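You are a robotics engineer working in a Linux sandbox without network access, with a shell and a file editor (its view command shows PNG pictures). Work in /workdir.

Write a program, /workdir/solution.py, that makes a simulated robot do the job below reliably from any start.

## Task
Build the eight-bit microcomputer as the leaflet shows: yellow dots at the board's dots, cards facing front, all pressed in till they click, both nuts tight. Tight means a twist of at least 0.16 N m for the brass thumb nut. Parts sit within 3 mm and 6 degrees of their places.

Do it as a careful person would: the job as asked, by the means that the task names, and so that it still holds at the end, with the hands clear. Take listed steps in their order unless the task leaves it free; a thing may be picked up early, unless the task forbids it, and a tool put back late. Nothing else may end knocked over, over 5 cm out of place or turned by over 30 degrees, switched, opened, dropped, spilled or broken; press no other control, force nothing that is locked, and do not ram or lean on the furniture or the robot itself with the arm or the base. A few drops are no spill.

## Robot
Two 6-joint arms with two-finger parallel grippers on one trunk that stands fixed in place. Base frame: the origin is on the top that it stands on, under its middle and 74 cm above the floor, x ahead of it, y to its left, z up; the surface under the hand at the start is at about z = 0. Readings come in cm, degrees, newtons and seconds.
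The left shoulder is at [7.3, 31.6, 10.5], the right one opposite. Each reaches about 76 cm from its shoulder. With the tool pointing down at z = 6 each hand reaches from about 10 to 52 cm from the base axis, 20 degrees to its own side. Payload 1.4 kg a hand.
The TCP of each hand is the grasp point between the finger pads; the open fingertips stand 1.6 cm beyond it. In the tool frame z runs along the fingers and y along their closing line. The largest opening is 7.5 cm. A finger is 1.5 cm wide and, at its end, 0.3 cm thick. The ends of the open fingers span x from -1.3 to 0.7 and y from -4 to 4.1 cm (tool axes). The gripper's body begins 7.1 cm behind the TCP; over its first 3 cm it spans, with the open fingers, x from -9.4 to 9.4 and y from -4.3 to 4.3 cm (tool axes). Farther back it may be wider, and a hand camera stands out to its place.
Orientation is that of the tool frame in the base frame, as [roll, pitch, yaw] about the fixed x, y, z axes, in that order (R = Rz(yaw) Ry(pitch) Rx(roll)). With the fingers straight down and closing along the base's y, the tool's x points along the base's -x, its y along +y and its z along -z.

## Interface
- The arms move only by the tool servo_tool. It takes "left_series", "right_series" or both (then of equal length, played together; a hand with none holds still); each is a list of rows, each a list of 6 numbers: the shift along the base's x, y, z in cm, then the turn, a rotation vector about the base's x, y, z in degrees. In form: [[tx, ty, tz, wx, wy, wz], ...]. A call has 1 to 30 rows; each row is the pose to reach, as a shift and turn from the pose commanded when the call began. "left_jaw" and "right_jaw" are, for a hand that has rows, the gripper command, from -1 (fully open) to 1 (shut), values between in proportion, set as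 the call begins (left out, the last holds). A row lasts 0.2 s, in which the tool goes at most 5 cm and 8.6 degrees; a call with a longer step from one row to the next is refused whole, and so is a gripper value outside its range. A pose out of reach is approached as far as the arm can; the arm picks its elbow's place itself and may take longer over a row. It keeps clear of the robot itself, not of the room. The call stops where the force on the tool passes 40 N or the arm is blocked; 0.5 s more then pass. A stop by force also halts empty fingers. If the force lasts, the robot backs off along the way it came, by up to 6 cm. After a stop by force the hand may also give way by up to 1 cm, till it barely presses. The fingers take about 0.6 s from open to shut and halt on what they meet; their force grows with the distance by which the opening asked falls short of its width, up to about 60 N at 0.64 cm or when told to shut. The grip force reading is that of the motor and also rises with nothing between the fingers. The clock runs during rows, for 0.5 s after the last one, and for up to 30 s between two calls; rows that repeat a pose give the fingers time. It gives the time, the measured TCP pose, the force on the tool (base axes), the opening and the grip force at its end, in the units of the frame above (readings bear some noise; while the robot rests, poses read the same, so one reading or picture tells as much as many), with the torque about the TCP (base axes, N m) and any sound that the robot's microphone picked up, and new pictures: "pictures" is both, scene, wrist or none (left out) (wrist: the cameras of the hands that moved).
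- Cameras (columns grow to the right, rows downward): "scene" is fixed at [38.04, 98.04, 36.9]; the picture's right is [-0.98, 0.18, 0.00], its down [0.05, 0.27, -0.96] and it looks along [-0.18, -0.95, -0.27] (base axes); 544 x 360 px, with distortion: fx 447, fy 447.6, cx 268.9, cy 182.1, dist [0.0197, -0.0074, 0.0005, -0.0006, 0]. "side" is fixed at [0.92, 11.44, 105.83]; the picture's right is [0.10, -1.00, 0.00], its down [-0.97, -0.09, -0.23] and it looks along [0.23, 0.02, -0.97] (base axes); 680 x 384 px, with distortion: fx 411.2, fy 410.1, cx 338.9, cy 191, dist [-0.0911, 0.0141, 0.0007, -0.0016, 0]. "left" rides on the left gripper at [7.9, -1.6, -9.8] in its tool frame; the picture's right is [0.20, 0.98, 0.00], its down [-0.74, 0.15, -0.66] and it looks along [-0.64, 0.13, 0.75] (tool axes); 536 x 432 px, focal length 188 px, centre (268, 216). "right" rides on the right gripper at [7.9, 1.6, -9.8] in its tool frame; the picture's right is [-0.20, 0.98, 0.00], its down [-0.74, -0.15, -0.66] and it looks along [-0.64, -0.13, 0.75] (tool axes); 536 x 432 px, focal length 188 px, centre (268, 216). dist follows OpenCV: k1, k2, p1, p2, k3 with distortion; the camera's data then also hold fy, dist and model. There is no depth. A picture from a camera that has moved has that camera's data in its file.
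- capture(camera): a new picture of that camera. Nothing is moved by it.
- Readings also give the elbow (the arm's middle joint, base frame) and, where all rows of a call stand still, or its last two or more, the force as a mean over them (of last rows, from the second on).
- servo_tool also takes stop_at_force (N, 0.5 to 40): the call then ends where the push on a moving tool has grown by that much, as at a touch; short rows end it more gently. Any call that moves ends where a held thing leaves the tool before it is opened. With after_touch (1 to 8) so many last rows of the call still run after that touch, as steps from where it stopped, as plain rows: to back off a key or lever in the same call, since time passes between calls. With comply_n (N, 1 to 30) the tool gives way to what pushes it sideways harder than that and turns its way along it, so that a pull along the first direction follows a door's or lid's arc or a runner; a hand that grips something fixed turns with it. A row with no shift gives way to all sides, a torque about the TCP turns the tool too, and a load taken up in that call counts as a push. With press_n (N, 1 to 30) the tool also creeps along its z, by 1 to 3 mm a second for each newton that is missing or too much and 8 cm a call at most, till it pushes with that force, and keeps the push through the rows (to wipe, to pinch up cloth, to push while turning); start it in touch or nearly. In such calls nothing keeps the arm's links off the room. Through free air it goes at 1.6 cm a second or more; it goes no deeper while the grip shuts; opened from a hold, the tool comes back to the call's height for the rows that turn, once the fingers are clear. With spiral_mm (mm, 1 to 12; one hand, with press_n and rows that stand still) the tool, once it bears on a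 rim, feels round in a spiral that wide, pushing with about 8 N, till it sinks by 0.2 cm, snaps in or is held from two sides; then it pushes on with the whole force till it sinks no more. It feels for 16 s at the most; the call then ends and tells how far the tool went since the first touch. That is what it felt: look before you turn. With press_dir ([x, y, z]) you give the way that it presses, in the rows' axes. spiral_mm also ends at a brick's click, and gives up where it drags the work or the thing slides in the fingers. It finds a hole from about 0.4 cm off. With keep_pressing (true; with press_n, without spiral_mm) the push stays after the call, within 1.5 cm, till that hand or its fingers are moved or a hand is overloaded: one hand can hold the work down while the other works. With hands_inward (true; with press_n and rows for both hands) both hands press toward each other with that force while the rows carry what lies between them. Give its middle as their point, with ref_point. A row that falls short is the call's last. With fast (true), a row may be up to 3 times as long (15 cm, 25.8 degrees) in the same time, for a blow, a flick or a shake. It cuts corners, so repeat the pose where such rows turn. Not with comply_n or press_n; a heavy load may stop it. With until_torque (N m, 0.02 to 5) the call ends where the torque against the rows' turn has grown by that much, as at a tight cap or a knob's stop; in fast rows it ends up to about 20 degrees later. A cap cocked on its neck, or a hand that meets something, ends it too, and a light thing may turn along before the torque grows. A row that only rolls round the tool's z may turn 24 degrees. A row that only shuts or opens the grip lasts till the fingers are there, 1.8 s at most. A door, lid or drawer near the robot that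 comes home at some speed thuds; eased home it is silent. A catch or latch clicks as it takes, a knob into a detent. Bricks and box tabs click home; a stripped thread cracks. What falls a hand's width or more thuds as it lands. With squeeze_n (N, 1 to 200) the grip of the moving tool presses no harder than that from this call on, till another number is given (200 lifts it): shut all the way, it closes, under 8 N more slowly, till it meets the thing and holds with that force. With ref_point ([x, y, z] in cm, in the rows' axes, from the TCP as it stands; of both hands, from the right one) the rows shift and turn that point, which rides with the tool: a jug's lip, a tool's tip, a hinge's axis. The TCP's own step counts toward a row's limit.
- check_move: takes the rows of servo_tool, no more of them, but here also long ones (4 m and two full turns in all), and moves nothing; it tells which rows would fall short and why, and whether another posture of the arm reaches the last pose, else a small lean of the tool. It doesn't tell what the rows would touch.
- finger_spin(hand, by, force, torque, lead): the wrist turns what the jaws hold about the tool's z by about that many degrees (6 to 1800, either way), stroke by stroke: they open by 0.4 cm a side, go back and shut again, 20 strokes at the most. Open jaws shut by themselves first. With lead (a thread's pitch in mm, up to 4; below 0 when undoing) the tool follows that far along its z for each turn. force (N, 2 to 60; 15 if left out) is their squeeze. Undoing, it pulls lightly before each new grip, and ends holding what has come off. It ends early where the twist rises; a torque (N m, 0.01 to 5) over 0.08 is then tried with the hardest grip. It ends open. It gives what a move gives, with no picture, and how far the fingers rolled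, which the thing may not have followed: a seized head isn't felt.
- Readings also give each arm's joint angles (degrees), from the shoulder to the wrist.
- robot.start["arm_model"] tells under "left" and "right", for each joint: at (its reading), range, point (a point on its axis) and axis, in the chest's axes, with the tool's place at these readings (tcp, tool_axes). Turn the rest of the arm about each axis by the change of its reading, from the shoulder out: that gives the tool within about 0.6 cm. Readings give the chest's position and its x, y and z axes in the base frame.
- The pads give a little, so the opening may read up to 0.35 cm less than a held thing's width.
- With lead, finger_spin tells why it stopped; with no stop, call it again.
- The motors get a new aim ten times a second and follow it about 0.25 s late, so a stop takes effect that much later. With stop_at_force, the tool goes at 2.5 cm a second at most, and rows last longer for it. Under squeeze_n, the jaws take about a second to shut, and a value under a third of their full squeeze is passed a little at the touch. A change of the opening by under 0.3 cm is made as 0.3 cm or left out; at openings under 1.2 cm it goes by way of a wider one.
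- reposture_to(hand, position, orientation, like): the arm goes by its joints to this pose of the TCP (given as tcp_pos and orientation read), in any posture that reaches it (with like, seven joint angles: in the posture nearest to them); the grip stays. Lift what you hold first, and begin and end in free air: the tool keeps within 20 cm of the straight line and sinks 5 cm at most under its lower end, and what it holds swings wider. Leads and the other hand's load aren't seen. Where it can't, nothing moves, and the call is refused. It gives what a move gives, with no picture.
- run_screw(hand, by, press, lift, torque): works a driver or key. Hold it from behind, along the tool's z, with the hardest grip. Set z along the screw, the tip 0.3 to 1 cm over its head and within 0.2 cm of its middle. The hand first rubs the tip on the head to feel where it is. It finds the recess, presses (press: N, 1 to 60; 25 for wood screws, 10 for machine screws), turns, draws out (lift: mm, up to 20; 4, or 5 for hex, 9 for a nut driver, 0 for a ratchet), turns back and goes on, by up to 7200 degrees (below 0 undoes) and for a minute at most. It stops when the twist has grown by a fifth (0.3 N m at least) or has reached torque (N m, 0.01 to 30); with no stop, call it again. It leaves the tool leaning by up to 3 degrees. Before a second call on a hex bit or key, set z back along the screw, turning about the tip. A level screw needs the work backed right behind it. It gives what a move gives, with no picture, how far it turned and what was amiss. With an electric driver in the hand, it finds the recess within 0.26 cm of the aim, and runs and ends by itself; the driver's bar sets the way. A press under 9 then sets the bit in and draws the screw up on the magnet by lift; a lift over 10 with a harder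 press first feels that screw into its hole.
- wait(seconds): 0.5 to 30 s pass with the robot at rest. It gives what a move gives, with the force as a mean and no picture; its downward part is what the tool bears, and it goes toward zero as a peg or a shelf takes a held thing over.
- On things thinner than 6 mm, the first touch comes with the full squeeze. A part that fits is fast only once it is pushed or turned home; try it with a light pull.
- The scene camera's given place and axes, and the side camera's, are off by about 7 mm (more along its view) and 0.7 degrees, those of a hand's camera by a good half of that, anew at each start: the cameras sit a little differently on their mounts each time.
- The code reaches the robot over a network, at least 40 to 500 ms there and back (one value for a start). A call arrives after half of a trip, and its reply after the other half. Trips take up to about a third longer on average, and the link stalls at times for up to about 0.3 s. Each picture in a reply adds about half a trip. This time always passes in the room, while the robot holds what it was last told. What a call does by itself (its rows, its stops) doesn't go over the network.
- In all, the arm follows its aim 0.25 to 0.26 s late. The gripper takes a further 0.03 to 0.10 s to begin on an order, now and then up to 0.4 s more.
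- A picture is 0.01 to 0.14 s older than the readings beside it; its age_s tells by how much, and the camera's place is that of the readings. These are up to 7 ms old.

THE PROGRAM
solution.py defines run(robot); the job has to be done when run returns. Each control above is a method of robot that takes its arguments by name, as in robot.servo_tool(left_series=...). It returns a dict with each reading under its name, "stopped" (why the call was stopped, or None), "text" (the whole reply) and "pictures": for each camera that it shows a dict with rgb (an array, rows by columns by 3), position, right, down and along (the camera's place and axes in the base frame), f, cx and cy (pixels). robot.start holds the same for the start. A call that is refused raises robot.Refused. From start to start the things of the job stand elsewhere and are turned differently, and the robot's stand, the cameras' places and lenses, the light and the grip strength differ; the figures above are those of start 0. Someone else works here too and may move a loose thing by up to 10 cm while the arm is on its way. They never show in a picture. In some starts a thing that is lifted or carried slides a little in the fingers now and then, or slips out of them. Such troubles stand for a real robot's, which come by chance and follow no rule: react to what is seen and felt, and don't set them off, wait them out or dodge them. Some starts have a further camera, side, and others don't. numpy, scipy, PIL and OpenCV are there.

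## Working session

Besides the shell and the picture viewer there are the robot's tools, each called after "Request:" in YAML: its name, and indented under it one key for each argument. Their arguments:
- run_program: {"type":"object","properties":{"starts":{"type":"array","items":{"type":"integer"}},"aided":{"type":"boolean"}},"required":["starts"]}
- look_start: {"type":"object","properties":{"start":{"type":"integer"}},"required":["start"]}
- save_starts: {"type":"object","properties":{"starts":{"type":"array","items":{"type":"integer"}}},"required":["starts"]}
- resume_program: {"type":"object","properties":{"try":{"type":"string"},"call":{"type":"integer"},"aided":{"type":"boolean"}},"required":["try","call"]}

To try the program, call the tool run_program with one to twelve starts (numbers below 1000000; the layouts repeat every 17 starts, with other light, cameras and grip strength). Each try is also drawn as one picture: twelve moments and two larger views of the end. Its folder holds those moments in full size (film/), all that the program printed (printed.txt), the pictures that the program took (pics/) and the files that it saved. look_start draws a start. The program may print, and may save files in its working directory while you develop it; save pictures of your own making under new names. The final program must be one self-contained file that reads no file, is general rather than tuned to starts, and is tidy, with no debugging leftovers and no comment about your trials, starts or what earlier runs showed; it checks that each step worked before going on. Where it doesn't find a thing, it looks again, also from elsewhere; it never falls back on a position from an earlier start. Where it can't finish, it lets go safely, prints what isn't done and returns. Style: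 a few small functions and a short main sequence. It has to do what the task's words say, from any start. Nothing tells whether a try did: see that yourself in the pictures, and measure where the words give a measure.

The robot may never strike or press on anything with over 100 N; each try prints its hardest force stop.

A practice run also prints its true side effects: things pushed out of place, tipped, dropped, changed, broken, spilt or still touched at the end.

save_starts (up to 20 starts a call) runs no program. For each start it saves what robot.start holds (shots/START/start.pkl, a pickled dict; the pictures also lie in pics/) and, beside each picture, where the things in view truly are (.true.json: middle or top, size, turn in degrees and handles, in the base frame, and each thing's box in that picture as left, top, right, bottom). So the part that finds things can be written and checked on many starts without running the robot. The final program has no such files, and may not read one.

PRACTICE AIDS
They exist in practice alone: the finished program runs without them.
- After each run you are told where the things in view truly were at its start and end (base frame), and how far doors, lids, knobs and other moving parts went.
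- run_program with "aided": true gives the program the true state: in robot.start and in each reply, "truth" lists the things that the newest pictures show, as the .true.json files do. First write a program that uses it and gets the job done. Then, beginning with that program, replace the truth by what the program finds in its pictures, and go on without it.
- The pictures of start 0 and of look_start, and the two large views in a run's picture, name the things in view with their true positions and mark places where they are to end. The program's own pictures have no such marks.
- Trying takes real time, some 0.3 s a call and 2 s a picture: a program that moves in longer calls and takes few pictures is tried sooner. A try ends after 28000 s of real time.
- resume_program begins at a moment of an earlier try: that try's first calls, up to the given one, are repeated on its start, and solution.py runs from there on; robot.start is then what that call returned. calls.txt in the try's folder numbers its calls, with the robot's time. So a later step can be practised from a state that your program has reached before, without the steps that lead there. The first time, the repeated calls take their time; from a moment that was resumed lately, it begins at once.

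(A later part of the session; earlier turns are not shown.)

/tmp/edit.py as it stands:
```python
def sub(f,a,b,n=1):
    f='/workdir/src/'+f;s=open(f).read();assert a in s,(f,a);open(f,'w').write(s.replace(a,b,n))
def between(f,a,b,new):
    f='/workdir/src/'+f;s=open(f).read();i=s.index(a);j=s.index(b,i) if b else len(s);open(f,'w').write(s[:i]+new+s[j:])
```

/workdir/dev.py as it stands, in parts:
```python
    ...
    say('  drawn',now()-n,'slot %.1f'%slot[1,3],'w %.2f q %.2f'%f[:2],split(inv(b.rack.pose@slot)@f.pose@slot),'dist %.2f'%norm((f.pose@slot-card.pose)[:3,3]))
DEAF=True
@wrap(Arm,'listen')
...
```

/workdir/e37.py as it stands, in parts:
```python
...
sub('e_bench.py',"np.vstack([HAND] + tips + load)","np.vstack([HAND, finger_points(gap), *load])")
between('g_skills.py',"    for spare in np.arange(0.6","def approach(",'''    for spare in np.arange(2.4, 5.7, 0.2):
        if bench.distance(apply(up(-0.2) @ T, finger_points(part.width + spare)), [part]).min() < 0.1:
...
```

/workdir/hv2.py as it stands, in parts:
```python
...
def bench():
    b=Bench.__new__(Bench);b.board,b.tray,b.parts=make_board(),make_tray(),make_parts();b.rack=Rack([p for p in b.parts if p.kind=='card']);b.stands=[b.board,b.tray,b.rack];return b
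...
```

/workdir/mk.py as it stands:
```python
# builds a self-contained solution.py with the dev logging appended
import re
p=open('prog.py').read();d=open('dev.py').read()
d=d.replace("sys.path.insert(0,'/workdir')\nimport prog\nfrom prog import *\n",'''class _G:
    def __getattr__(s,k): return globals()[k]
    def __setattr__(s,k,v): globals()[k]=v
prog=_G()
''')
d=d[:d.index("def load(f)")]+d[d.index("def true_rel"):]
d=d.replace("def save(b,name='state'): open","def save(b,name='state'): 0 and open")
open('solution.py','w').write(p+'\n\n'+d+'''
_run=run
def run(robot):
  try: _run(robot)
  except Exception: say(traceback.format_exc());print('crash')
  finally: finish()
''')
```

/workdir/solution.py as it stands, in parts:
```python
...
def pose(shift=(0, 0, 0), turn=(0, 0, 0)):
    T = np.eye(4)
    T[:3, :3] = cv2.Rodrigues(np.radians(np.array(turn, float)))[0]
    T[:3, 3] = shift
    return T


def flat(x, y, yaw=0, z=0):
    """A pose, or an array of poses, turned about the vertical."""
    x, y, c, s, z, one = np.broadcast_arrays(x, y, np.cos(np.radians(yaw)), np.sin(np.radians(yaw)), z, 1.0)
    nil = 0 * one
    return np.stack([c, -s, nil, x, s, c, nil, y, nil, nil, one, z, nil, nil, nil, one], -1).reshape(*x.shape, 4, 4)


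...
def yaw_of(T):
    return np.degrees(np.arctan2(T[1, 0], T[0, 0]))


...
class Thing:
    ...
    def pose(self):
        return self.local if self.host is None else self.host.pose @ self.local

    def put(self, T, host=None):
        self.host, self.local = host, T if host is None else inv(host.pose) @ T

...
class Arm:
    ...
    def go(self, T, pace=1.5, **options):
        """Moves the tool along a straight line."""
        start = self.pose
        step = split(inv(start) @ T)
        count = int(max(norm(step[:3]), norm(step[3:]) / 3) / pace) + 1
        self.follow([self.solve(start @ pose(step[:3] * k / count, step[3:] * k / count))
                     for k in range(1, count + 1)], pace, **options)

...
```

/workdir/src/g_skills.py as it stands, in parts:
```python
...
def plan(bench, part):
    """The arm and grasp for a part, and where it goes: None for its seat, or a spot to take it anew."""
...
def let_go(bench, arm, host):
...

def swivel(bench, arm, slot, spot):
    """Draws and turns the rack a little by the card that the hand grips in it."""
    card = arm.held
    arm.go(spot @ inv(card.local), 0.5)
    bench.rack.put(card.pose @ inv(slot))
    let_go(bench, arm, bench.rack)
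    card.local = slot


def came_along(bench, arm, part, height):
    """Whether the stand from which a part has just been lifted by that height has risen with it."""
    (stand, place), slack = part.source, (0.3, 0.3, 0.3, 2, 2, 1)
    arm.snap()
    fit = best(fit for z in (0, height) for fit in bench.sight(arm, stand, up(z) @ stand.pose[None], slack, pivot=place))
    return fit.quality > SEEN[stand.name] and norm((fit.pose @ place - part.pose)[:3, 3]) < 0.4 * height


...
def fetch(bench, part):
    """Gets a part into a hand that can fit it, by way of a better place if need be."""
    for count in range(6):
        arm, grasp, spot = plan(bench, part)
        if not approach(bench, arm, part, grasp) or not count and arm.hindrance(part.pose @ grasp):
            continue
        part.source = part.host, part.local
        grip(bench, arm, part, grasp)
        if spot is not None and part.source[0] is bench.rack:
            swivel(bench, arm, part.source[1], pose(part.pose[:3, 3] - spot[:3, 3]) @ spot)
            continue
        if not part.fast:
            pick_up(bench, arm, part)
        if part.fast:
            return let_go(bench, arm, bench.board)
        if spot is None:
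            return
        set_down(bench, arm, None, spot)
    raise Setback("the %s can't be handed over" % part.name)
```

View /tmp/m.png

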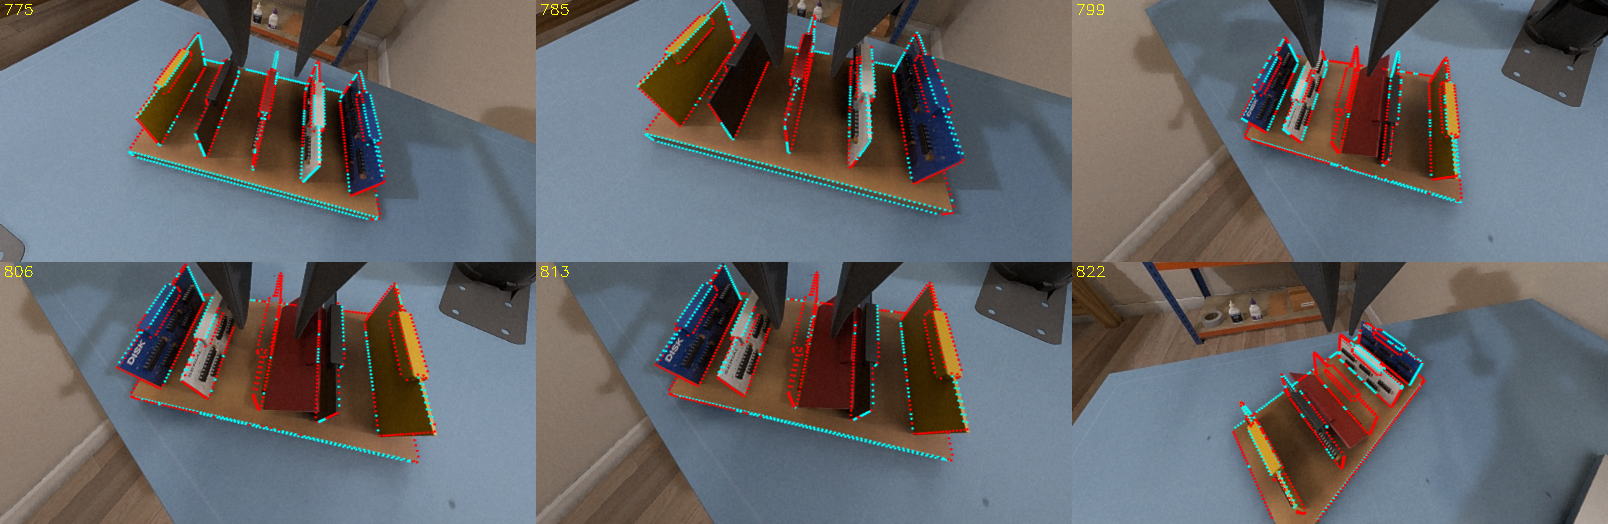

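```bash
cd /workdir && cat src/c_kit.py
```

```text
# ---------------------------------------------------------------- the kit, as the leaflet shows it

GREEN, BLACK, IVORY, YELLOW = (44, 83, 51), (50, 45, 40), (165, 152, 127), (207, 180, 70)
STEEL, BRASS, GOLD, WOOD = (135, 133, 130), (125, 90, 30), (170, 130, 65), (115, 80, 52)
BEIGE, FINGER = (178, 163, 146), (55, 52, 50)
PCB_TOP, SOCKET_TOP, SLOT_TOP, SHOULDER, STUD_TOP = 1.4, 1.83, 2.6, 8.0, 9.8
SLOT_X, POST_Y, TRAY_FLOOR, RACK_FLOOR, CARD_LEAN = -6.2, 8.2, 0.4, 0.8, 2.3
# name, colour, the body's length, width and top; the socket's x, y, length, width and contact row
CHIPS = [("processor", (202, 187, 159), 5.2, 1.53, 0.8, 5.8, 6.2, 5.35, 2.05, 0.762),
         ("first memory chip", BLACK, 3.7, 1.38, 0.8, 3.0, 2.2, 3.83, 2.05, 0.762),
         ("second memory chip", BLACK, 3.7, 1.38, 0.8, 8.8, 2.2, 3.83, 2.05, 0.762),
         ("window chip", (122, 114, 112), 3.7, 1.52, 0.8, 3.0, -1.8, 3.83, 2.05, 0.762),
         ("timer", (111, 65, 100), 3.17, 1.53, 0.8, 8.8, -1.8, 3.32, 2.05, 0.762),
         ("clock", SILVER, 2.0, 1.4, 0.9, 3.0, -6.0, 2.06, 1.33, 0.381),
         ("relay", (43, 66, 120), 2.0, 1.5, 1.9, 8.8, -6.0, 2.06, 1.57, 0.508)]
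# name, colour, the slot's y
CARDS = [("red card", (110, 40, 36), 5.2), ("yellow card", (160, 122, 31), 2.6), ("blue card", (44, 57, 90), 0),
         ("white card", (150, 135, 120), -2.6), ("black card", (41, 37, 34), -5.2)]
# How far the mouth of its seat lies above a part's place, how far it must sink under what light push to have entered,
# its play, and a spot beside the mouth (with its height) on which it can be set to learn how it sits in the hand.
Seating = namedtuple("Seating", "depth entry nudge play rest")
SEATING = {"chip": Seating(0.36, 0.065, 8, 0.13, (0.5, 0, 0)), "card": Seating(0.8, 0.11, 10, 0.22, (1.2, 0, 0)),
           "bar": Seating(1.8, 0.25, 2, 0.22, (0.6, 0, 0)), "nut": Seating(0.8, 0.15, 2, 0.2, (0, 2.8, -0.8))}
# A tight nut's twist in N m, the least that it turns on its way down the stud, and one step of a stroke.
TIGHT, THREAD, TURN = 0.42, 1950, 6
FINGERTIP = np.array([0.07, 0, 1.66])


def hold(height, yaw, tilt, back=0):
    """The tool in a part's frame: fingertips at that height, tilted about their closing line."""
    lift = 0.3 * abs(np.sin(np.radians(tilt)))
    return flat(0, 0, yaw, height + lift) @ pose([-back, 0, 0], [0, 180 + tilt, 0]) @ pose(-FINGERTIP)


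class Thing:
    """Something with a shape, whose pose is kept relative to its host: a stand, a hand or the table."""

    def __init__(self, name, solids, colour, step=0.3):
        self.name, self.solids, self.colour, self.step = name, solids, colour, step
        self.model, self.looks = Model(solids, step), {}
        self.host = self.local = None
        corners = [np.vstack(solid[:2]) for solid in solids]
        self.lows, self.highs = np.array([c.min(0) for c in corners]), np.array([c.max(0) for c in corners])
        self.peaks = np.vstack([high for _, high, _ in solids])

    @property
    def pose(self):
        return self.local if self.host is None else self.host.pose @ self.local

    def put(self, T, host=None):
        self.host, self.local = host, T if host is None else inv(host.pose) @ T

    def likeness(self, image, hidden, poses, ground=TABLE, grain=None):
        if (ground, grain) not in self.looks:
            self.looks[ground, grain] = swatches(self.solids, grain or 2 * self.step, ground)
        return likeness(image, hidden, self.looks[ground, grain], poses)

    def distance(self, points):
        return outside(apply(inv(self.pose), points), self.lows * [1, 1, 0], self.highs)


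class Part(Thing):
    """A thing to be fitted: its seat on the board, how it goes in and how it is held."""

    def __init__(self, name, kind, solids, seat, width, height, yaws, turns=(0,)):
        super().__init__(name, solids, solids[0][2], {"chip": 0.1, "card": 0.2}.get(kind, 0.16))
        self.kind, self.seat, self.width, self.height, self.yaws, self.turns = kind, seat, width, height, yaws, turns
        self.depth, self.entry, self.nudge, self.play, self.rest, self.clicks = *SEATING[kind], kind in ("chip", "card")
        self.top, self.mark = self.highs[:, 2].max(), solids[1][1].mean(0)
        self.source, self.chosen, self.failed, self.landings, self.turned = None, [], Counter(), 0, 0
        self.fast = self.done = False

    def slack(self, rise):
        """How freely a fit may shift and turn it while it lies at rest."""
        lean = {"card": 3, "bar": 1}.get(self.kind, 0.1)
        return 0.5, 0.5, rise, lean, 0.1, 0.01 if self.kind == "nut" else 4

    def pads(self):
        """While it is held: an upright frame on the part, at the fingertips, with y along their closing line."""
        tips = inv(self.local) @ pose(FINGERTIP)
        return flat(*tips[:2, 3], np.degrees(np.arctan2(-tips[0, 1], tips[1, 1])), self.height)


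class Rack(Thing):
    """The block in which the cards stand, in any order. They hide most of it, so their colours count too."""

    def __init__(self, cards):
        super().__init__("rack", [box(0, 0, 11.2, 21.2, 0, 1.6, WOOD)], WOOD)
        self.cards, self.home = cards, None
        self.slots = flat(0, steps(8.4, 4.2), 0, RACK_FLOOR) @ pose(turn=[CARD_LEAN, 0, 0])

    def tabs(self, image, hidden, poses):
        """The likeness of each card that is still to be taken, in each slot, at each pose of the rack."""
        places = (poses @ self.slots[:, None]).reshape(-1, 4, 4)
        return np.reshape([card.likeness(image, hidden, places, None) for card in self.cards if card.host in (None, self)],
                          (-1, len(self.slots), len(poses)))

    def likeness(self, image, hidden, poses, *_):
        tabs = self.tabs(image, hidden, poses).max(1)
        return (super().likeness(image, hidden, poses) ** 3 * tabs.prod(0)) ** (1 / (3 + len(tabs)))


def make_board():
    solids = [box(0, 0, 25.6, 19.2, 1.14, 1.18, STEEL), box(0, 0, 24.55, 18.35, 1.18, PCB_TOP, GREEN)]
    solids += [box(SLOT_X, y, 7.65, 1.21, PCB_TOP, SLOT_TOP, IVORY) for _, _, y in CARDS]
    for *_, x, y, length, width, row in CHIPS:
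        solids += [box(x, y, length, width, PCB_TOP, SOCKET_TOP, BLACK),
                   disc(x - length / 2 - 0.51, y, 0.255, PCB_TOP, PCB_TOP + 0.01, YELLOW, 8)]
        solids += [box(x, y + s * row, length - 0.31, 0.38, SOCKET_TOP, SOCKET_TOP + 0.01, GOLD) for s in (-1, 1)]
    for y in (POST_Y, -POST_Y):
        solids += [disc(SLOT_X, y, 0.42, PCB_TOP, SHOULDER, BRASS, 6, 30),
                   disc(SLOT_X, y, 0.2, SHOULDER, STUD_TOP, STEEL, 8)]
    return Thing("board", solids, GREEN)


def make_tray():
    solids = [box(0, 0, 17.8, 25.8, 0, TRAY_FLOOR, BEIGE)]
    for s in (-1, 1):
        solids += [box(s * 8.75, 0, 0.3, 25.8, TRAY_FLOOR, 0.95, BEIGE), box(0, s * 12.75, 17.2, 0.3, TRAY_FLOOR, 0.95, BEIGE)]
    return Thing("tray", solids, BEIGE)


def make_parts():
    """The parts in the leaflet's order. A part's frame stands at the middle of its underside."""
    parts = []
    for name, colour, length, width, top, x, y, *_ in CHIPS:
        solids = [box(0, 0, length, width, 0.4, top, colour), disc(0.33 - length / 2, 0, 0.25, top, top + 0.01, YELLOW)]
        if name in ("processor", "timer"):
            solids.append(box(-0.2, 0, 1, 0.95, top, top + 0.03, GOLD))
        parts.append(Part(name, "chip", solids, flat(x, y, 0, SOCKET_TOP - 0.36), length,
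                          max(0.42, top - 0.9), (90, -90)))
    for name, colour, y in CARDS:
        solids = [box(0, 0, 9.2, 0.16, 0.8, 6.1, colour), box(0, 0, 4.2, 0.8, 5.2, 6.2, colour),
                  box(0, 0, 6.4, 0.16, 0, 0.8, GOLD)]
        parts.append(Part(name, "card", solids, flat(SLOT_X, y, 0, SLOT_TOP - 0.8), 0.8, 4.9, (0, 180)))
    solids = [box(0, 0, 1.8, 18.6, 0, 1, SILVER)] + [disc(0, y, 0.28, 1, 1.01, BLACK, 20) for y in (POST_Y, -POST_Y)]
    parts.append(Part("bar", "bar", solids, flat(SLOT_X, 0, 0, SHOULDER), 1.8, 0.3, (90, -90), (0, 180)))
    for name, y in (("back nut", POST_Y), ("front nut", -POST_Y)):
        solids = [disc(0, 0, 1.17, 0.5, 1.3, (155, 112, 36), 16), disc(0, 0, 0.22, 1.3, 1.31, BLACK, 8)]
        parts.append(Part(name, "nut", solids, flat(SLOT_X, y, 0, SHOULDER + 1), 2.34, 0.45, range(0, 360, 30), range(0, 360, 15)))
    return parts
```

```bash
cd /workdir && ls prog_0*.py; grep -n "swivel(bench, arm" prog_0*.py | grep -v "def "; grep -c " swivel" runs/0[34]*/log.txt | grep -v ":0"; for f in $(grep -l " swivel" runs/03[0-9]*/log.txt runs/04*/log.txt); do echo == $f; grep -B14 -A8 " swivel" $f | grep "plan\|swivel\|see rack.* 3 \|SETBACK" | cut -c1-170; done; grep -n "^def pose" -A12 prog.py; grep -n "^def around" -A8 prog.py
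```

```text
prog_028.py
prog_029.py
prog_030.py
prog_032.py
prog_033.py
prog_034.py
prog_035.py
prog_038.py
prog_039.py
prog_040.py
prog_042.py
prog_028.py:1172:            swivel(bench, arm, part.source[1], pose(part.pose[:3, 3] - spot[:3, 3]) @ spot)
prog_029.py:1242:            swivel(bench, arm, part.source[1], pose(part.pose[:3, 3] - spot[:3, 3]) @ spot)
prog_030.py:1273:            swivel(bench, arm, part.source[1], pose(part.pose[:3, 3] - spot[:3, 3]) @ spot)
prog_032.py:1286:            swivel(bench, arm, part.source[1], pose(part.pose[:3, 3] - spot[:3, 3]) @ spot)
prog_033.py:1286:            swivel(bench, arm, part.source[1], pose(part.pose[:3, 3] - spot[:3, 3]) @ spot)
prog_034.py:1300:            swivel(bench, arm, part.source[1], pose(part.pose[:3, 3] - spot[:3, 3]) @ spot)
prog_035.py:1304:            swivel(bench, arm, part.source[1], pose(part.pose[:3, 3] - spot[:3, 3]) @ spot)
prog_038.py:1321:            swivel(bench, arm, part.source[1], pose(part.pose[:3, 3] - spot[:3, 3]) @ spot)
prog_039.py:1322:            swivel(bench, arm, part.source[1], pose(part.pose[:3, 3] - spot[:3, 3]) @ spot)
prog_040.py:1333:            swivel(bench, arm, part.source[1], pose(part.pose[:3, 3] - spot[:3, 3]) @ spot)
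prog_042.py:1344:            swivel(bench, arm, part.source[1], pose(part.pose[:3, 3] - spot[:3, 3]) @ spot)
runs/030_start109/log.txt:1
runs/033_start126/log.txt:1
runs/034_start143/log.txt:1
runs/035_start160/log.txt:1
runs/038_start177/log.txt:1
runs/039_start194/log.txt:1
runs/040_start211/log.txt:1
runs/042_start245/log.txt:1
== runs/030_start109/log.txt
[454]  plan red card left tilt 5 [ 65.93   1.76 113.21  55.68  88.08 -37.6 ] [ 18.37  54.75   0.93   3.44  -1.1  -56.46] 0.6s
[459]     see rack  w 0.36 q 0.49 3 [-0.62 -0.47  0.01 -2.57  0.09  2.41]
[466]  swivel
[473]  plan red card left tilt 5 [ 50.67  -9.29 124.81  55.24  84.18 107.76] None 0.3s
[478]     see rack  w 0.37 q 0.42 3 [ 0.09 -0.15 -0.38 -2.52 -0.27 -0.74]
== runs/033_start126/log.txt
[508]  plan red card left tilt 5 [ 66.04   2.42 112.69  56.56  86.11 -38.55] [ 17.64  54.66   0.98   1.97  -0.08 -55.51] 0.8s
[513]     see rack  w 0.34 q 0.38 3 [-0.31  0.26 -0.   -0.79 -0.13  0.93]
[527]  swivel
[534]  plan red card left tilt 5 [ 49.35  -6.84 122.98  57.15  82.47 105.29] None 0.4s
[539]     see rack  w 0.31 q 0.33 3 [ 0.16  0.11 -0.39  0.02 -0.58 -1.15]
== runs/034_start143/log.txt
[555]  plan red card left tilt 5 [ 64.8    1.22 113.96  55.37  88.1  -36.95] [ 18.81  54.43   1.01   3.65  -1.19 -57.68] 1.0s
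[560]     see rack  w 0.34 q 0.42 3 [-1.05 -0.8   0.01 -2.84 -0.04  3.57]
[568]  swivel
[575]  plan red card left tilt 5 [ 50.78  -9.75 125.85  54.43  84.25 109.4 ] None 0.4s
[580]     see rack  w 0.36 q 0.38 3 [ 0.03 -0.09 -0.24 -2.85  0.77 -1.26]
== runs/035_start160/log.txt
[506]  plan red card left tilt 5 [ 67.26   3.12 112.53  56.11  88.45 -37.48] [ 17.91  54.82   0.58   2.77  -1.66 -55.77] 0.9s
[511]     see rack  w 0.22 q 0.38 3 [-0.22 -0.01  0.49 -2.36  0.81  0.98]
[522]  swivel
[529]  plan red card left tilt 5 [ 51.31  -8.08 123.75  55.88  84.91 107.29] None 0.6s
[534]     see rack  w 0.26 q 0.32 3 [-0.06  4.02 -0.24 -2.29  0.85 -0.83]
== runs/038_start177/log.txt
[478]  plan red card left tilt 5 [ 65.94   2.99 111.9   57.12  86.66 -38.52] [ 18.01  54.9    0.89   1.79  -0.22 -55.64] 0.9s
[483]     see rack  w 0.33 q 0.47 3 [-0.4   0.11  0.08 -0.3   0.3   0.89]
[496]  swivel
[503]  plan red card left tilt 5 [ 50.34  -7.07 122.76  57.49  83.35 106.5 ] None 0.4s
[508]     see rack  w 0.30 q 0.42 3 [ 0.04 -0.03 -0.31 -0.62  0.94 -1.05]
== runs/039_start194/log.txt
[566]  plan red card left tilt 5 [ 63.95   2.16 112.79  56.88  86.36 -37.93] [ 18.39  54.17   1.08   1.52  -0.35 -58.58] 2.1s
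[571]     see rack  w 0.31 q 0.37 3 [-1.19 -0.44 -0.08 -0.58  0.32  3.42]
[579]  swivel
[586]  plan red card left tilt 5 [ 50.21  -7.36 123.31  57.35  82.95 109.87] None 0.8s
[591]     see rack  w 0.28 q 0.30 3 [ 0.22 -0.   -0.38  0.   -0.08 -1.35]
== runs/040_start211/log.txt
[828]  plan red card left tilt 5 [ 67.27  -0.56 115.98  53.72  89.91 -36.89] [ 18.15  54.42   0.97   5.2   -1.78 -57.48] 1.3s
[833]     see rack  w 0.33 q 0.41 3 [-0.86 -0.22  0.02 -4.01 -0.13  2.42]
[857]  swivel
[865]  plan red card left tilt 5 [ 51.64 -12.01 127.22  53.34  85.12 109.52] None 0.9s
[870]     see rack  w 0.30 q 0.29 3 [ 0.14 -0.25 -0.52 -4.82 -0.7  -1.19]
== runs/042_start245/log.txt
[770]  plan red card left tilt 5 [ 67.91   0.7  114.6   54.43  89.48 -37.18] [ 17.89  54.68   0.85   5.28  -1.64 -56.56] 1.6s
[775]     see rack  w 0.31 q 0.45 3 [-0.29 -0.05  0.09 -4.   -0.44  1.35]
[787]  swivel
[794]  plan red card left tilt 5 [ 50.51 -11.17 125.95  54.65  84.45 106.29] None 0.8s
[799]     see rack  w 0.22 q 0.30 3 [-0.12 -0.04 -0.69 -3.96  0.72 -3.12]
34:def pose(shift=(0, 0, 0), turn=(0, 0, 0)):
35-    T = np.eye(4)
36-    T[:3, :3] = cv2.Rodrigues(np.radians(np.array(turn, float)))[0]
37-    T[:3, 3] = shift
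38-    return T
39-
40-
41-def flat(x, y, yaw=0, z=0):
42-    """A pose, or an array of poses, turned about the vertical."""
43-    x, y, c, s, z, one = np.broadcast_arrays(x, y, np.cos(np.radians(yaw)), np.sin(np.radians(yaw)), z, 1.0)
44-    nil = 0 * one
45-    return np.stack([c, -s, nil, x, s, c, nil, y, nil, nil, one, z, nil, nil, nil, one], -1).reshape(*x.shape, 4, 4)
46-
77:def around(T, reach, step, turns=(0,)):
78-    """Poses beside T, within reach of it either way and turned about the vertical."""
79-    x, y, yaw = grid(steps(reach, step), steps(reach, step), turns).T
80-    return flat(T[0, 3] + x, T[1, 3] + y, yaw) @ flat(-T[0, 3], -T[1, 3]) @ T
81-
82-
83-def outside(points, lows, highs):
84-    """How far points lie outside the boxes that have these corners."""
85-    return np.maximum(lows - points[:, None], points[:, None] - highs).max(2).min(1)
```

```bash
cd /workdir && cat src/d_arm.py
```

```text
# ---------------------------------------------------------------- the arms

SHOULDERS = {"left": np.array([6, 30, 10.5]), "right": np.array([6, -30, 10.5])}
MOUNTS = {"left": pose([7.9, -1.6, -9.8], [-34.37, -27.97, 74.67]),
          "right": pose([7.9, 1.6, -9.8], [-29.58, -36.22, 96.78])}
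LINKS = np.array([[2, 0, 0], [0, 0, 26.4], [-6, 0, 24.5], [0, 0, 7.4], [0, 0, 0], [4.4, 16.63, 0]])
AXES, FLANGE = np.eye(3)[[2, 1, 1, 1, 0, 1]], pose(turn=[-90, 0, 0])
LOWEST, HIGHEST = np.array([-140, -88, 22, -88, 15, -118]), np.array([140, 118, 175, 88, 165, 118])
# How far a joint trails its command by friction, either way, and by weight; its stiffness in N cm a degree.
FRICTION, DROOP = np.array([0.48, 1.35, 0.85, 0.7, 0.65, 0.8]), np.array([0, 0, -0.5, -0.15, 0, 0])
STIFFNESS = np.radians([8000, 8000, 8000, 1000, 1000, 1000])


def chain(side, q):
    """The frames of the six joints and of the tool."""
    frames = [pose(SHOULDERS[side])]
    for axis, link, angle in zip(AXES, LINKS, q):
        frames.append(frames[-1] @ pose(turn=axis * angle) @ pose(link))
    return frames[:6] + [frames[6] @ FLANGE]


def joints_for(side, T):
    """The joint angles for tool poses."""
    wrist = T[..., :3, :] @ [-4.4, 0, -16.63, 1] - SHOULDERS[side]
    swing = np.arctan2(wrist[..., 1], wrist[..., 0])
    back = Rotation.from_rotvec(-swing.reshape(-1, 1) * AXES[0]).as_matrix().reshape(*swing.shape, 3, 3)
    M = back @ T[..., :3, :3] @ FLANGE[:3, :3].T
    pitch = np.arctan2(-M[..., 0, 1], -M[..., 2, 1]) + np.pi
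    r, z = norm(wrist[..., :2], axis=-1) - 2 - 7.4 * np.sin(pitch), wrist[..., 2] - 7.4 * np.cos(pitch)
    upper, fore = 26.4, np.hypot(6, 24.5)
    bend = np.arccos(np.clip((r * r + z * z - upper ** 2 - fore ** 2) / (2 * upper * fore), -1, 1))
    shoulder = np.arctan2(r, z) - np.arctan2(fore * np.sin(bend), upper + fore * np.cos(bend))
    elbow = bend + np.arctan2(6, 24.5)
    return np.degrees(np.stack([swing, shoulder, elbow, pitch - shoulder - elbow, np.arccos(np.clip(M[..., 1, 1], -1, 1)),
                                np.arctan2(M[..., 1, 0], -M[..., 1, 2])], -1))


def room(q):
    """How far joint angles stay inside their limits."""
    return (np.minimum(q - LOWEST, HIGHEST - q) / [1, 1, 2, 1, 1, 1]).min(-1)


def levers(side, q, point):
    """Each joint's torque for a downward unit force at a point of the tool."""
    *joints, tool = chain(side, q)
    return np.array([-np.cross(T[:3, :3] @ axis, apply(tool, point) - T[:3, 3])[2] for T, axis in zip(joints, AXES)])


def fingers(gap, bulk=0.0):
    def ring(s, x0, x1, y0, y1, z):
        return np.array([[x, s * (gap / 2 + y), z] for x, y in ((x0, y0), (x1, y0), (x1, y1), (x0, y1))])[::s]
    return [(ring(s, -4.5, 0.61 + bulk / 5, 0.18, 1.31 + bulk, -3), ring(s, -0.56, 0.71, -0.02, 0.2, 1.48), FINGER)
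            for s in (1, -1)]


def finger_points(gap):
    rings = np.array([low + (high - low) * k for low, high, _ in fingers(gap) for k in (-0.5, 0, 0.35, 0.7, 1)])
    heels = grid([-9.4, -7], np.outer([1, -1], [gap / 2, gap / 2 + 2.3]).ravel(), [-4.5])
    return np.vstack([*rings, *(rings + np.roll(rings, 1, 1)) / 2, heels])


class Arm:
    """One arm with its camera. Its pose is what the readings tell, set right by the errors learnt so far."""

    def __init__(self, robot, side, errors):
        self.robot, self.side, self.mount = robot, side, MOUNTS[side]
        self.errors, self.bias, self.strength = errors, np.zeros(6), 0
        self.held, self.work, self.gain = None, None, np.float32(1)
        self.note(robot.start)
        self.aim, self.astray = self.read, False

    def note(self, reply):
        T = pose(reply[self.side + "_tcp_pos"])
        T[:3, :3] = Rotation.from_euler("xyz", reply[self.side + "_orientation"], degrees=True).as_matrix()
        self.read, self.gap = joints_for(self.side, T), reply[self.side + "_finger_gap"]
        self.force, self.twist = reply[self.side + "_ft_force"][2], reply[self.side + "_wrist_torque"][2]
        self.listen(reply)

    def listen(self, reply):
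        """A click tells that the part at work has gone home, a pop that it has come out again."""
        heard = reply["text"].partition("heard:")[2]
        if self.work and self.work.clicks and re.search("snap|click|pop", heard):
            self.work.fast = "pop" not in heard

    def skew(self, q, errors):
        """True joint angles less their readings: offsets, and sag under the hand's weight."""
        return errors[:6] + np.r_[0, errors[6:], 0] * levers(self.side, q, [-4.4, 0, -13]) / 30

    @property
    def pose(self):
        return self.tool_at(self.read)

    @property
    def camera(self):
        return self.pose @ self.mount

    def tool_at(self, q):
        return chain(self.side, q + self.skew(q, self.errors))[-1]

    def solve(self, T):
        """The joint readings at which the tool truly has this pose."""
        q = joints_for(self.side, T)
        return q - self.skew(q - self.skew(q, self.errors), self.errors)

    def strain(self, T, lift):
        """What it costs to work at these tool poses and lift from them; endless where it can't be done."""
        spare = np.minimum(*(room(joints_for(self.side, up(z) @ T) - self.errors[:6]) for z in (0, lift)))
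        return np.where(spare > 3, np.maximum(10 - spare, 0) ** 2 * 0.6, np.inf)

    def series(self, aims):
        """The rows that take the command on through these joint readings."""
        now, *poses = (chain(self.side, q)[-1] for q in [self.aim, *aims])
        rows = [np.zeros(6)]
        for T in poses:
            turn = split(T @ inv(now))[3:]
            turn = min((turn, turn - 360 * unit(turn)), key=lambda way: norm(way - rows[-1][3:]))
            rows.append(np.r_[T[:3, 3] - now[:3, 3], turn])
        return {self.side + "_series": np.array(rows[1:]).tolist()}

    def shortfalls(self, aims):
        """Which of these joint commands would bring the arm against the robot itself."""
        text = self.robot.check_move(**self.series(np.clip(aims, LOWEST + 0.3, HIGHEST - 0.3)))["text"]
        return [int(row) - 1 for rows in re.findall(r"short: row ([\d, ]+)", text) for row in rows.split(",")]

    def hindrance(self, T):
        """What it costs that the robot's body or a joint's end is near at a tool pose; endless where it is in the way."""
        shifts = [(0, 0, -0.6)] + [(x, y, z) for z in (-1.3, 2) for x, y in ((1, 0), (0, 1), (-1, 0), (0, -1))]
        near = [self.solve(pose(shift) @ T) + DROOP for shift in shifts]
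        aims = [*np.linspace(self.aim, self.solve(up(4) @ T), 7)[1:], *near, self.pressing(self.solve(T), 22)]
        short = self.shortfalls(np.clip(aims, LOWEST + 1, HIGHEST - 1))
        return np.inf if 6 in short else 9 * (sum(row > 4 for row in short) + np.sum(room(np.array(near)) < 2))

    def play(self, aims, wary=False, **options):
        """Commands these joint readings, one to a row; if wary, only those for which the robot's body leaves room."""
        aims, text = np.clip(aims, LOWEST + 0.3, HIGHEST - 0.3), ""
        for batch in np.split(aims, range(24, len(aims), 24)):
            if wary:
                batch = list(np.delete(batch, self.shortfalls(batch), 0)) or [self.aim]
            reply = self.robot.servo_tool(**self.series(batch), **options)
            self.aim, text = batch[-1], text + reply["text"]
            self.note(reply)
            if reply["stopped"]:
                self.aim, self.astray = self.read, True
                if "until_torque" in options and "torque" in reply["stopped"]:
                    return
                raise (Slip if "left the tool" in reply["stopped"] else Setback)("the %s arm was %s" % (self.side, reply["stopped"]))
            if self.held and self.gap < self.held.width - 0.4:
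                raise Slip("the %s slipped out" % self.held.name)
        if "out of reach" in text:
            raise OutOfReach("the %s arm fell short" % self.side)

    def resync(self):
        """Makes the commanded pose known again; for free air only."""
        T = chain(self.side, self.read)[-1]
        angles = Rotation.from_matrix(T[:3, :3]).as_euler("xyz", degrees=True)
        with suppress(self.robot.Refused):
            reply = self.robot.reposture_to(hand=self.side, position=T[:3, 3].tolist(), orientation=angles.tolist())
            self.aim, self.astray, self.bias = self.read, False, np.zeros(6)
            self.note(reply)

    def between(self, a, b, pace):
        A, B = chain(self.side, a)[-1], chain(self.side, b)[-1]
        count = int(max(norm(B[:3, 3] - A[:3, 3]) * 1.2 / pace, np.abs(b - a).max() / pace / 1.5,
                        norm(split(B @ inv(A))[3:]) / pace / 1.5)) + 1
        return list(np.linspace(a, b, count + 1)[1:])

    def follow(self, path, pace=3, press=0, **options):
        """Moves through joint readings, with the command ahead of each joint by its friction; it may press down meanwhile."""
        last, lead, aims = self.read, self.aim - self.read - DROOP, [self.aim]
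        for goal in path:
            for q in self.between(last, goal, pace):
                lead = np.clip(lead + 10 * (q - last), -FRICTION, FRICTION)
                aims += self.between(aims[-1], q + DROOP + lead + press * levers(self.side, q, FINGERTIP) / STIFFNESS, 3.6)
                last = q
        self.play(aims[1:] + aims[-1:], **options)

    def travel(self, path):
        """Follows a path through free air, where falling a little short does no harm."""
        try:
            self.follow(path)
        except OutOfReach:
            self.resync()

    def go(self, T, pace=1.5, **options):
        """Moves the tool along a straight line."""
        start = self.pose
        step = split(inv(start) @ T)
        count = int(max(norm(step[:3]), norm(step[3:]) / 3) / pace) + 1
        self.follow([self.solve(start @ pose(step[:3] * k / count, step[3:] * k / count))
                     for k in range(1, count + 1)], pace, **options)

    def downward(self, T):
        return self.solve(up(-0.5) @ T) - self.solve(up(0.5) @ T)

    def settle(self, T, point, within):
        """Brings a point of the tool exactly to its place at T, by short run-ups from above."""
        goal, down = self.solve(T), self.downward(T)
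        way = np.where(down < 0, -1, 1)
        for attempt in range(10):
            miss = apply(self.pose, point) - apply(T, point)
            if attempt and norm(miss * [1, 1, 0.4]) < within * (1 + attempt / 10) and norm(split(inv(T) @ self.pose)[3:]) < 1:
                break
            if attempt:
                self.bias = self.bias + np.clip((goal - self.read) / min(attempt, 2), -1.5, 1.5)
            if np.abs(self.bias).max() > 3:
                self.bias = np.zeros(6)
                raise Setback("something is in the %s arm's way" % self.side)
            end = goal + DROOP + way * FRICTION + self.bias
            back = end - way * (2 * FRICTION + 0.7) - 0.3 * down
            self.play(self.between(self.aim, back, 2) + list(np.linspace(back, end, 5)) + [end], wary=True)

    def lower(self, depth):
        """Goes on straight down from a settled pose; what it meets is pressed only lightly.

        How hard the robot's body lets it press there is checked beforehand, since a check is deaf to clicks.
        """
        touch = self.solve(up(0.3 - depth) @ self.pose)
        self.strength = 3 * min(self.shortfalls([self.pressing(touch, force) for force in range(5, 42, 3)]), default=99)
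        end = self.aim + self.solve(up(-depth) @ self.pose) - self.read
        self.play(list(np.linspace(self.aim, end, int(depth / 0.25) + 2)[1:]) + [end], wary=True)

    def pressing(self, q, force, point=FINGERTIP):
        """The command with which a point of the tool presses straight down, with nothing to the sides, at these readings."""
        way = np.clip(5 * self.downward(self.tool_at(q)), -1, 1)
        return q + DROOP + force * levers(self.side, q, point) / STIFFNESS + (force > 0) * way * FRICTION

    def push(self, force, point=FINGERTIP):
        """Presses down on what the tool touches; 0 lets the arm go slack."""
        end = self.pressing(self.read, min(force, self.strength), point)
        self.play(self.between(self.aim, end, 0.7) + [end])

    def jaws(self, gap, squeeze=200):
        self.play([self.aim] * (7 if gap == 0 else 4), squeeze_n=squeeze, **{self.side + "_jaw": 1 - min(gap, 7.5) / 3.75})

    def snap(self):
        reply = self.robot.capture(camera=self.side)
        self.image = reply["pictures"][self.side]["rgb"] * self.gain
        self.listen(reply)

    def hidden(self, solids=()):
        """The pixels that the hand, and these solids in its frame, cover."""
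        mask = np.zeros((432, 536), np.uint8)
        mask[FREE_ROWS:] = 1
        for low, high, _ in moved(fingers(self.gap, 0.5) + list(solids), inv(self.mount)):
            cv2.fillConvexPoly(mask, cv2.convexHull(pixels(np.vstack([low, high])).round().astype(np.int32)), 1)
        return cv2.dilate(mask, np.ones((5, 5), np.uint8))

    def calibrate(self, views):
        """Learns the camera's colour cast from the blue table, and its seat from where it shows the fingers."""
        colours = np.array([view.image[:FREE_ROWS:3, ::3] for view in views]).reshape(-1, 3)
        blueness = (colours[:, 2] + 20) / (colours[:, 0] + 20)
        self.gain = np.float32(TABLE / np.median(colours[blueness > np.percentile(blueness, 75)], 0))
        image = np.mean([view.image for view in views], 0) * self.gain
        model, nothing = Model(fingers(self.gap), 0.15), np.zeros(image.shape[:2], np.uint8)
        fits = [track(image, nothing, model, inv(self.mount) @ flat(x, y), (0.3, 0.3, 0.3, 0.05, 0.05, 0.05), WIDE)
                for x, y in grid(steps(0.6, 0.6), steps(0.6, 0.6))]
        self.mount = inv(max(fits, key=lambda fit: fit[1])[0])
        for view in views:
            view.image, view.mount = view.image * self.gain, self.mount

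    def lowest(self):
        """The height of the fingertips' lowest corner."""
        return apply(self.pose, grid([-0.56, 0.71], [-self.gap / 2, self.gap / 2], FINGERTIP[2:]))[:, 2].min()
```

```bash
cd /workdir && python - <<'E'
from edit import *
between('g_skills.py','def swivel(bench, arm, slot, spot):','def came_along','''def swivel(bench, arm, slot, shift, turn):
    """Draws and turns the rack a little by the card that the hand grips in it, pressing the card into its groove."""
    card = arm.held
    middle = card.pose[:2, 3]
    arm.go(flat(*middle + shift, turn) @ flat(*-middle) @ arm.pose, 0.5, press=4)
    bench.rack.put(card.pose @ inv(slot))
    let_go(bench, arm, bench.rack)
    card.local = slot


''')
sub('g_skills.py','''        arm, grasp, spot = plan(bench, part)
''','''        (arm, grasp, spot), planned = plan(bench, part), part.pose
''')
sub('g_skills.py','swivel(bench, arm, part.source[1], pose(part.pose[:3, 3] - spot[:3, 3]) @ spot)','swivel(bench, arm, part.source[1], (spot - planned)[:2, 3], yaw_of(inv(planned) @ spot))')
E
cat edit.py; grep -n "def swivel(" -B3 -A14 src/g_skills.py; ./build.sh; sed -i 's/^DEAF=True/DEAF=False/' dev.py; python mk.py; cat >> solution.py <<'E'

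_survey=survey
def survey(b):
    _survey(b)
    for p in b.parts:
        if p.name!='red card': p.done=True
_persist=persist
def persist(b,p):
    if p.name=='red card': _persist(b,p)
E
export OMP_NUM_THREADS=1; python smoke.py 7 2>&1 | tail; grep -c swivel /tmp/smoke/log.txt; cd /tmp/chk && python -c "
import runpy;g=runpy.run_path('/workdir/solution.py');print('ok',g['DEAF'])"
```

```text
def sub(f,a,b,n=1):
    f='/workdir/src/'+f;s=open(f).read();assert a in s,(f,a);open(f,'w').write(s.replace(a,b,n))
def between(f,a,b,new):
    f='/workdir/src/'+f;s=open(f).read();i=s.index(a);j=s.index(b,i) if b else len(s);open(f,'w').write(s[:i]+new+s[j:])
185-    part.local = spot if part.kind == "card" else flat(*part.local[:2, 3], yaw_of(part.local), spot[2, 3])
186-
187-
188:def swivel(bench, arm, slot, shift, turn):
189-    """Draws and turns the rack a little by the card that the hand grips in it, pressing the card into its groove."""
190-    card = arm.held
191-    middle = card.pose[:2, 3]
192-    arm.go(flat(*middle + shift, turn) @ flat(*-middle) @ arm.pose, 0.5, press=4)
193-    bench.rack.put(card.pose @ inv(slot))
194-    let_go(bench, arm, bench.rack)
195-    card.local = slot
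196-
197-
198-def came_along(bench, arm, part, height):
199-    """Whether the stand from which a part has just been lifted by that height has risen with it."""
200-    (stand, place), slack = part.source, (0.3, 0.3, 0.3, 2, 2, 1)
201-    arm.snap()
202-    fit = best(fit for z in (0, height) for fit in bench.sight(arm, stand, up(z) @ stand.pose[None], slack, pivot=place))
      1 the first memory chip did not click
      1 the yellow card may stand askew
calls 1652 []
1
ok False
```

```bash
cd /workdir && for s in 204:444 206:809 207:359 213:1013 225:618 212:135; do n=${s#*:}; f=runs/042_start${s%:*}/log.txt; echo "== $s"; grep -B12 "^\[$n\] SETBACK" $f | cut -c1-330; done
```

```text
== 204:444
[431]     see board  w 0.33 q 0.47  [-0.07  0.03  0.16  0.08  0.15 -0.05]
[431]     held w 0.29 q 0.43 moved 0.02 rel [-0.06  0.04  1.28 -0.23] true [-0.03  0.15  1.23  1.    1.  ]
[435]    settle 4 [-0.03  0.   -0.07] [-0.03 -0.05 -0.04] bias [ 0.06 -0.74  1.1  -0.24  0.28 -0.07]
[436]     see board  w 0.29 q 0.43  [-0.    0.05  0.12  0.1   0.12  0.07]
[436]     held w 0.28 q 0.41 moved 0.02 rel [-0.01 -0.07  0.49 -0.03] true [-0.03  0.05  0.43  1.    1.  ]
[440]    push 8 [-5.1 -4.9  6.5] [-0.02 -0.07 -0.24]
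[441]     see board  w 0.28 q 0.43  [ 0.06 -0.05 -0.26 -0.14 -0.33  0.01]
[441]     held w 0.23 q 0.37 moved 0.06 rel [ 0.02 -0.02  0.22 -0.01] true [ 0.07 -0.06  0.23  1.    1.  ]
[441]   landed [0.   0.   0.36] miss [ 0.02 -0.02 -0.14] true [ 0.07 -0.06  0.23  1.    1.  ]
[442]    push 10 [ 2.1  1.8 11.2] [-0.   -0.   -0.05]
[443]    push 13 [-1.3 -2.  13.2] [-0.   -0.04 -0.06]
[444]   !! stopped in row 4 (right hand): the force on the tool passed its limit at 40 N (the readings are from after the stop); the commanded pose is now the measured one []
[444] SETBACK the right arm was stopped in row 4 (right hand): the force on the tool passed its limit at 40 N (the readings are from after the stop); the commanded pose is now the measured one
== 206:809
[792]     see board  w 0.27 q 0.41  [-0.08  0.08  0.12  0.3  -0.02 -0.  ]
[792]     held w 0.27 q 0.41 moved 0.00 rel [0.08 0.21 1.95 0.03] true [0.1 0.2 1.9 0.  0. ]
[800]    settle 8 [-0.02  0.   -0.03] [ 0.28  0.03 -0.1 ] bias [ 0.04 -0.51  0.38  0.04  0.09 -0.09]
[801]     see board  w 0.27 q 0.40  [ 0.04 -0.04 -0.05 -0.08  0.    0.04]
[801]     held w 0.27 q 0.40 moved 0.00 rel [-0.04  0.02  1.12  0.03] true [0.  0.  1.1 0.  0. ]
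[805]    push 10 [-2.5  1.  12.4] [-0.05 -0.11 -0.17]
[806]     see board  w 0.27 q 0.40  [ 0.08 -0.06 -0.06 -0.1   0.   -0.09]
[806]     held w 0.27 q 0.40 moved 0.00 rel [-0.01 -0.    0.55 -0.01] true [0.  0.  0.5 0.  0. ]
[806]   landed [0.  0.  0.8] miss [-0.01 -0.   -0.25] true [0.  0.  0.5 0.  0. ]
[807]    push 10 [-0.7  0.7 13.8] [-0.02 -0.05 -0.01]
[808]    push 13 [-2.3  2.  16.9] [-0.    0.   -0.03]
[809]   !! stopped in row 3 (left hand): the force on the tool passed its limit at 40 N (the readings are from after the stop); the commanded pose is now the measured one ['heard: snap']
[809] SETBACK the left arm was stopped in row 3 (left hand): the force on the tool passed its limit at 40 N (the readings are from after the stop); the commanded pose is now the measured one
== 207:359
[344]    settle 8 [ 0.03 -0.05 -0.06] [-0.01 -0.21 -0.27] bias [-0.2  -0.92  1.32 -0.69 -0.22 -0.27]
[345]     see board  w 0.26 q 0.41  [-0.05  0.06  0.14  0.12 -0.16  0.01]
[347]    settle 2 [-0.01  0.01  0.03] [ 0.17 -0.3  -0.08] bias [-0.2  -0.92  1.32 -0.69 -0.22 -0.27]
[348]     see board  w 0.25 q 0.41  [ 0.02  0.02  0.01  0.08 -0.03  0.04]
[352]    push 10 [ 4.3  3.7 11.6] [-0.04 -0.15 -0.33]
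[353]    push 13 [ 2.4  2.5 15.3] [-0.05  0.02 -0.11]
[354]    push 16 [ 2.5  3.2 18. ] [-0.07  0.01 -0.09]
[355]    push 19 [ 1.3  1.3 20.1] [-0.11 -0.09 -0.15]
[356]    push 22 [-1.6 -1.5 21.6] [-0.13 -0.11 -0.21]
[357]    push 25 [ 0.2  0.4 26.1] [-0.07  0.01 -0.11]
[358]    push 28 [ 1.5  1.  27.3] [-0.08 -0.09 -0.55]
[359]   !! stopped in row 5 (right hand): the arm was blocked (hand on something outside); the commanded pose is now the measured one []
[359] SETBACK the right arm was stopped in row 5 (right hand): the arm was blocked (hand on something outside); the commanded pose is now the measured one
== 213:1013
[1002]    settle 4 [ 0.02 -0.01 -0.  ] [-0.1  -0.1  -0.07] bias [-0.21 -0.56  0.62 -0.07  0.03 -0.39]
[1003]     see board  w 0.20 q 0.38  [-0.    0.07 -0.07  0.03  0.19  0.06]
[1003]     held w 0.20 q 0.38 moved 0.00 rel [ 0.   -0.05  1.15  0.02] true [0.15 0.01 1.   0.   1.  ]
[1007]    push 10 [-1.4  0.5 10.3] [-0.1  -0.04 -0.12]
[1008]     see board  w 0.18 q 0.38  [ 0.08 -0.12 -0.1  -0.2  -0.   -0.12]
[1008]     held w 0.18 q 0.38 moved 0.00 rel [-0.06 -0.06  0.59  0.03] true [0.05 0.01 0.5  0.   1.  ]
[1008]   landed [0.  0.  0.8] miss [-0.06 -0.06 -0.21] true [0.05 0.01 0.5  0.   1.  ]
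[1009]    push 10 [-0.7  0.2 11.5] [-0.01 -0.02 -0.04]
[1010]    push 13 [ 0.6 -0.9 14.4] [-0.02 -0.   -0.03]
[1011]    push 16 [-0.6  1.7 16. ] [-0.04 -0.02 -0.04]
[1012]    push 19 [-0.4  1.1 19.4] [ 0.03  0.05 -0.08]
[1013]   !! stopped in row 3 (left hand): the force on the tool passed its limit at 40 N (the readings are from after the stop); the commanded pose is now the measured one ['heard: snap']
[1013] SETBACK the left arm was stopped in row 3 (left hand): the force on the tool passed its limit at 40 N (the readings are from after the stop); the commanded pose is now the measured one
== 225:618
[606]    settle 6 [0.02 0.05 0.05] [-0.1  -0.11 -0.01] bias [-0.23 -0.14 -0.02  0.3   0.   -0.2 ]
[607]     see board  w 0.41 q 0.49  [-0.05  0.04  0.05  0.06  0.14  0.04]
[611]    push 10 [1.6 1.7 8.4] [-0.05 -0.12 -0.28]
[612]    push 13 [ 1.3  2.2 12.2] [ 0.03 -0.08 -0.1 ]
[613]   DEAF on purpose
[613]   !! None ['heard: snap']
[613]    push 16 [-1.2 -4.2 14. ] [-0.05 -0.05 -0.19]
[614]    push 19 [ 0.8  2.1 19.3] [ 0.01 -0.01 -0.07]
[615]    push 22 [-0.6 -0.8 21.3] [-0.04 -0.06 -0.13]
[616]    push 25 [-1.6 -3.3 24.4] [-0.08 -0.14 -0.19]
[617]    push 28 [ 0.1  2.9 28.7] [-0.05 -0.04 -0.38]
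[618]   !! stopped in row 4 (right hand): the arm was blocked (hand on something outside); the commanded pose is now the measured one []
[618] SETBACK the right arm was stopped in row 4 (right hand): the arm was blocked (hand on something outside); the commanded pose is now the measured one
== 212:135
[117]  press_top
[119]     see board  w 0.27 q 0.40  [-0.05  0.11  0.11 -0.05  0.09 -0.15]
[121]    settle 2 [0.02 0.04 0.09] [0.1  0.12 0.21] bias [-0.   -0.77  0.7  -0.11  0.03 -0.11]
[122]     see board  w 0.25 q 0.38  [-0.06  0.01  0.15  0.19  0.05  0.01]
[126]    push 10 [-5.5 -6.2  3.1] [-0.02 -0.21 -0.21]
[127]    push 13 [ 3.8  4.7 14.8] [ 0.02  0.   -0.08]
[128]    push 16 [ 1.8  2.4 15. ] [-0.02 -0.   -0.09]
[129]    push 19 [-0.9 -0.7 18.4] [-0.03 -0.01 -0.1 ]
[130]    push 22 [-0.2 -0.1 22.3] [-0.09 -0.07 -0.16]
[131]    push 25 [ 1.7  3.2 26.9] [-0.07 -0.05 -0.08]
[132]    push 28 [ 0.5  0.4 28.1] [-0.11  0.05 -0.22]
[133]    push 31 [ 0.1 -0.5 30.6] [-0.09 -0.04 -0.37]
[135] SETBACK the processor did not click
```

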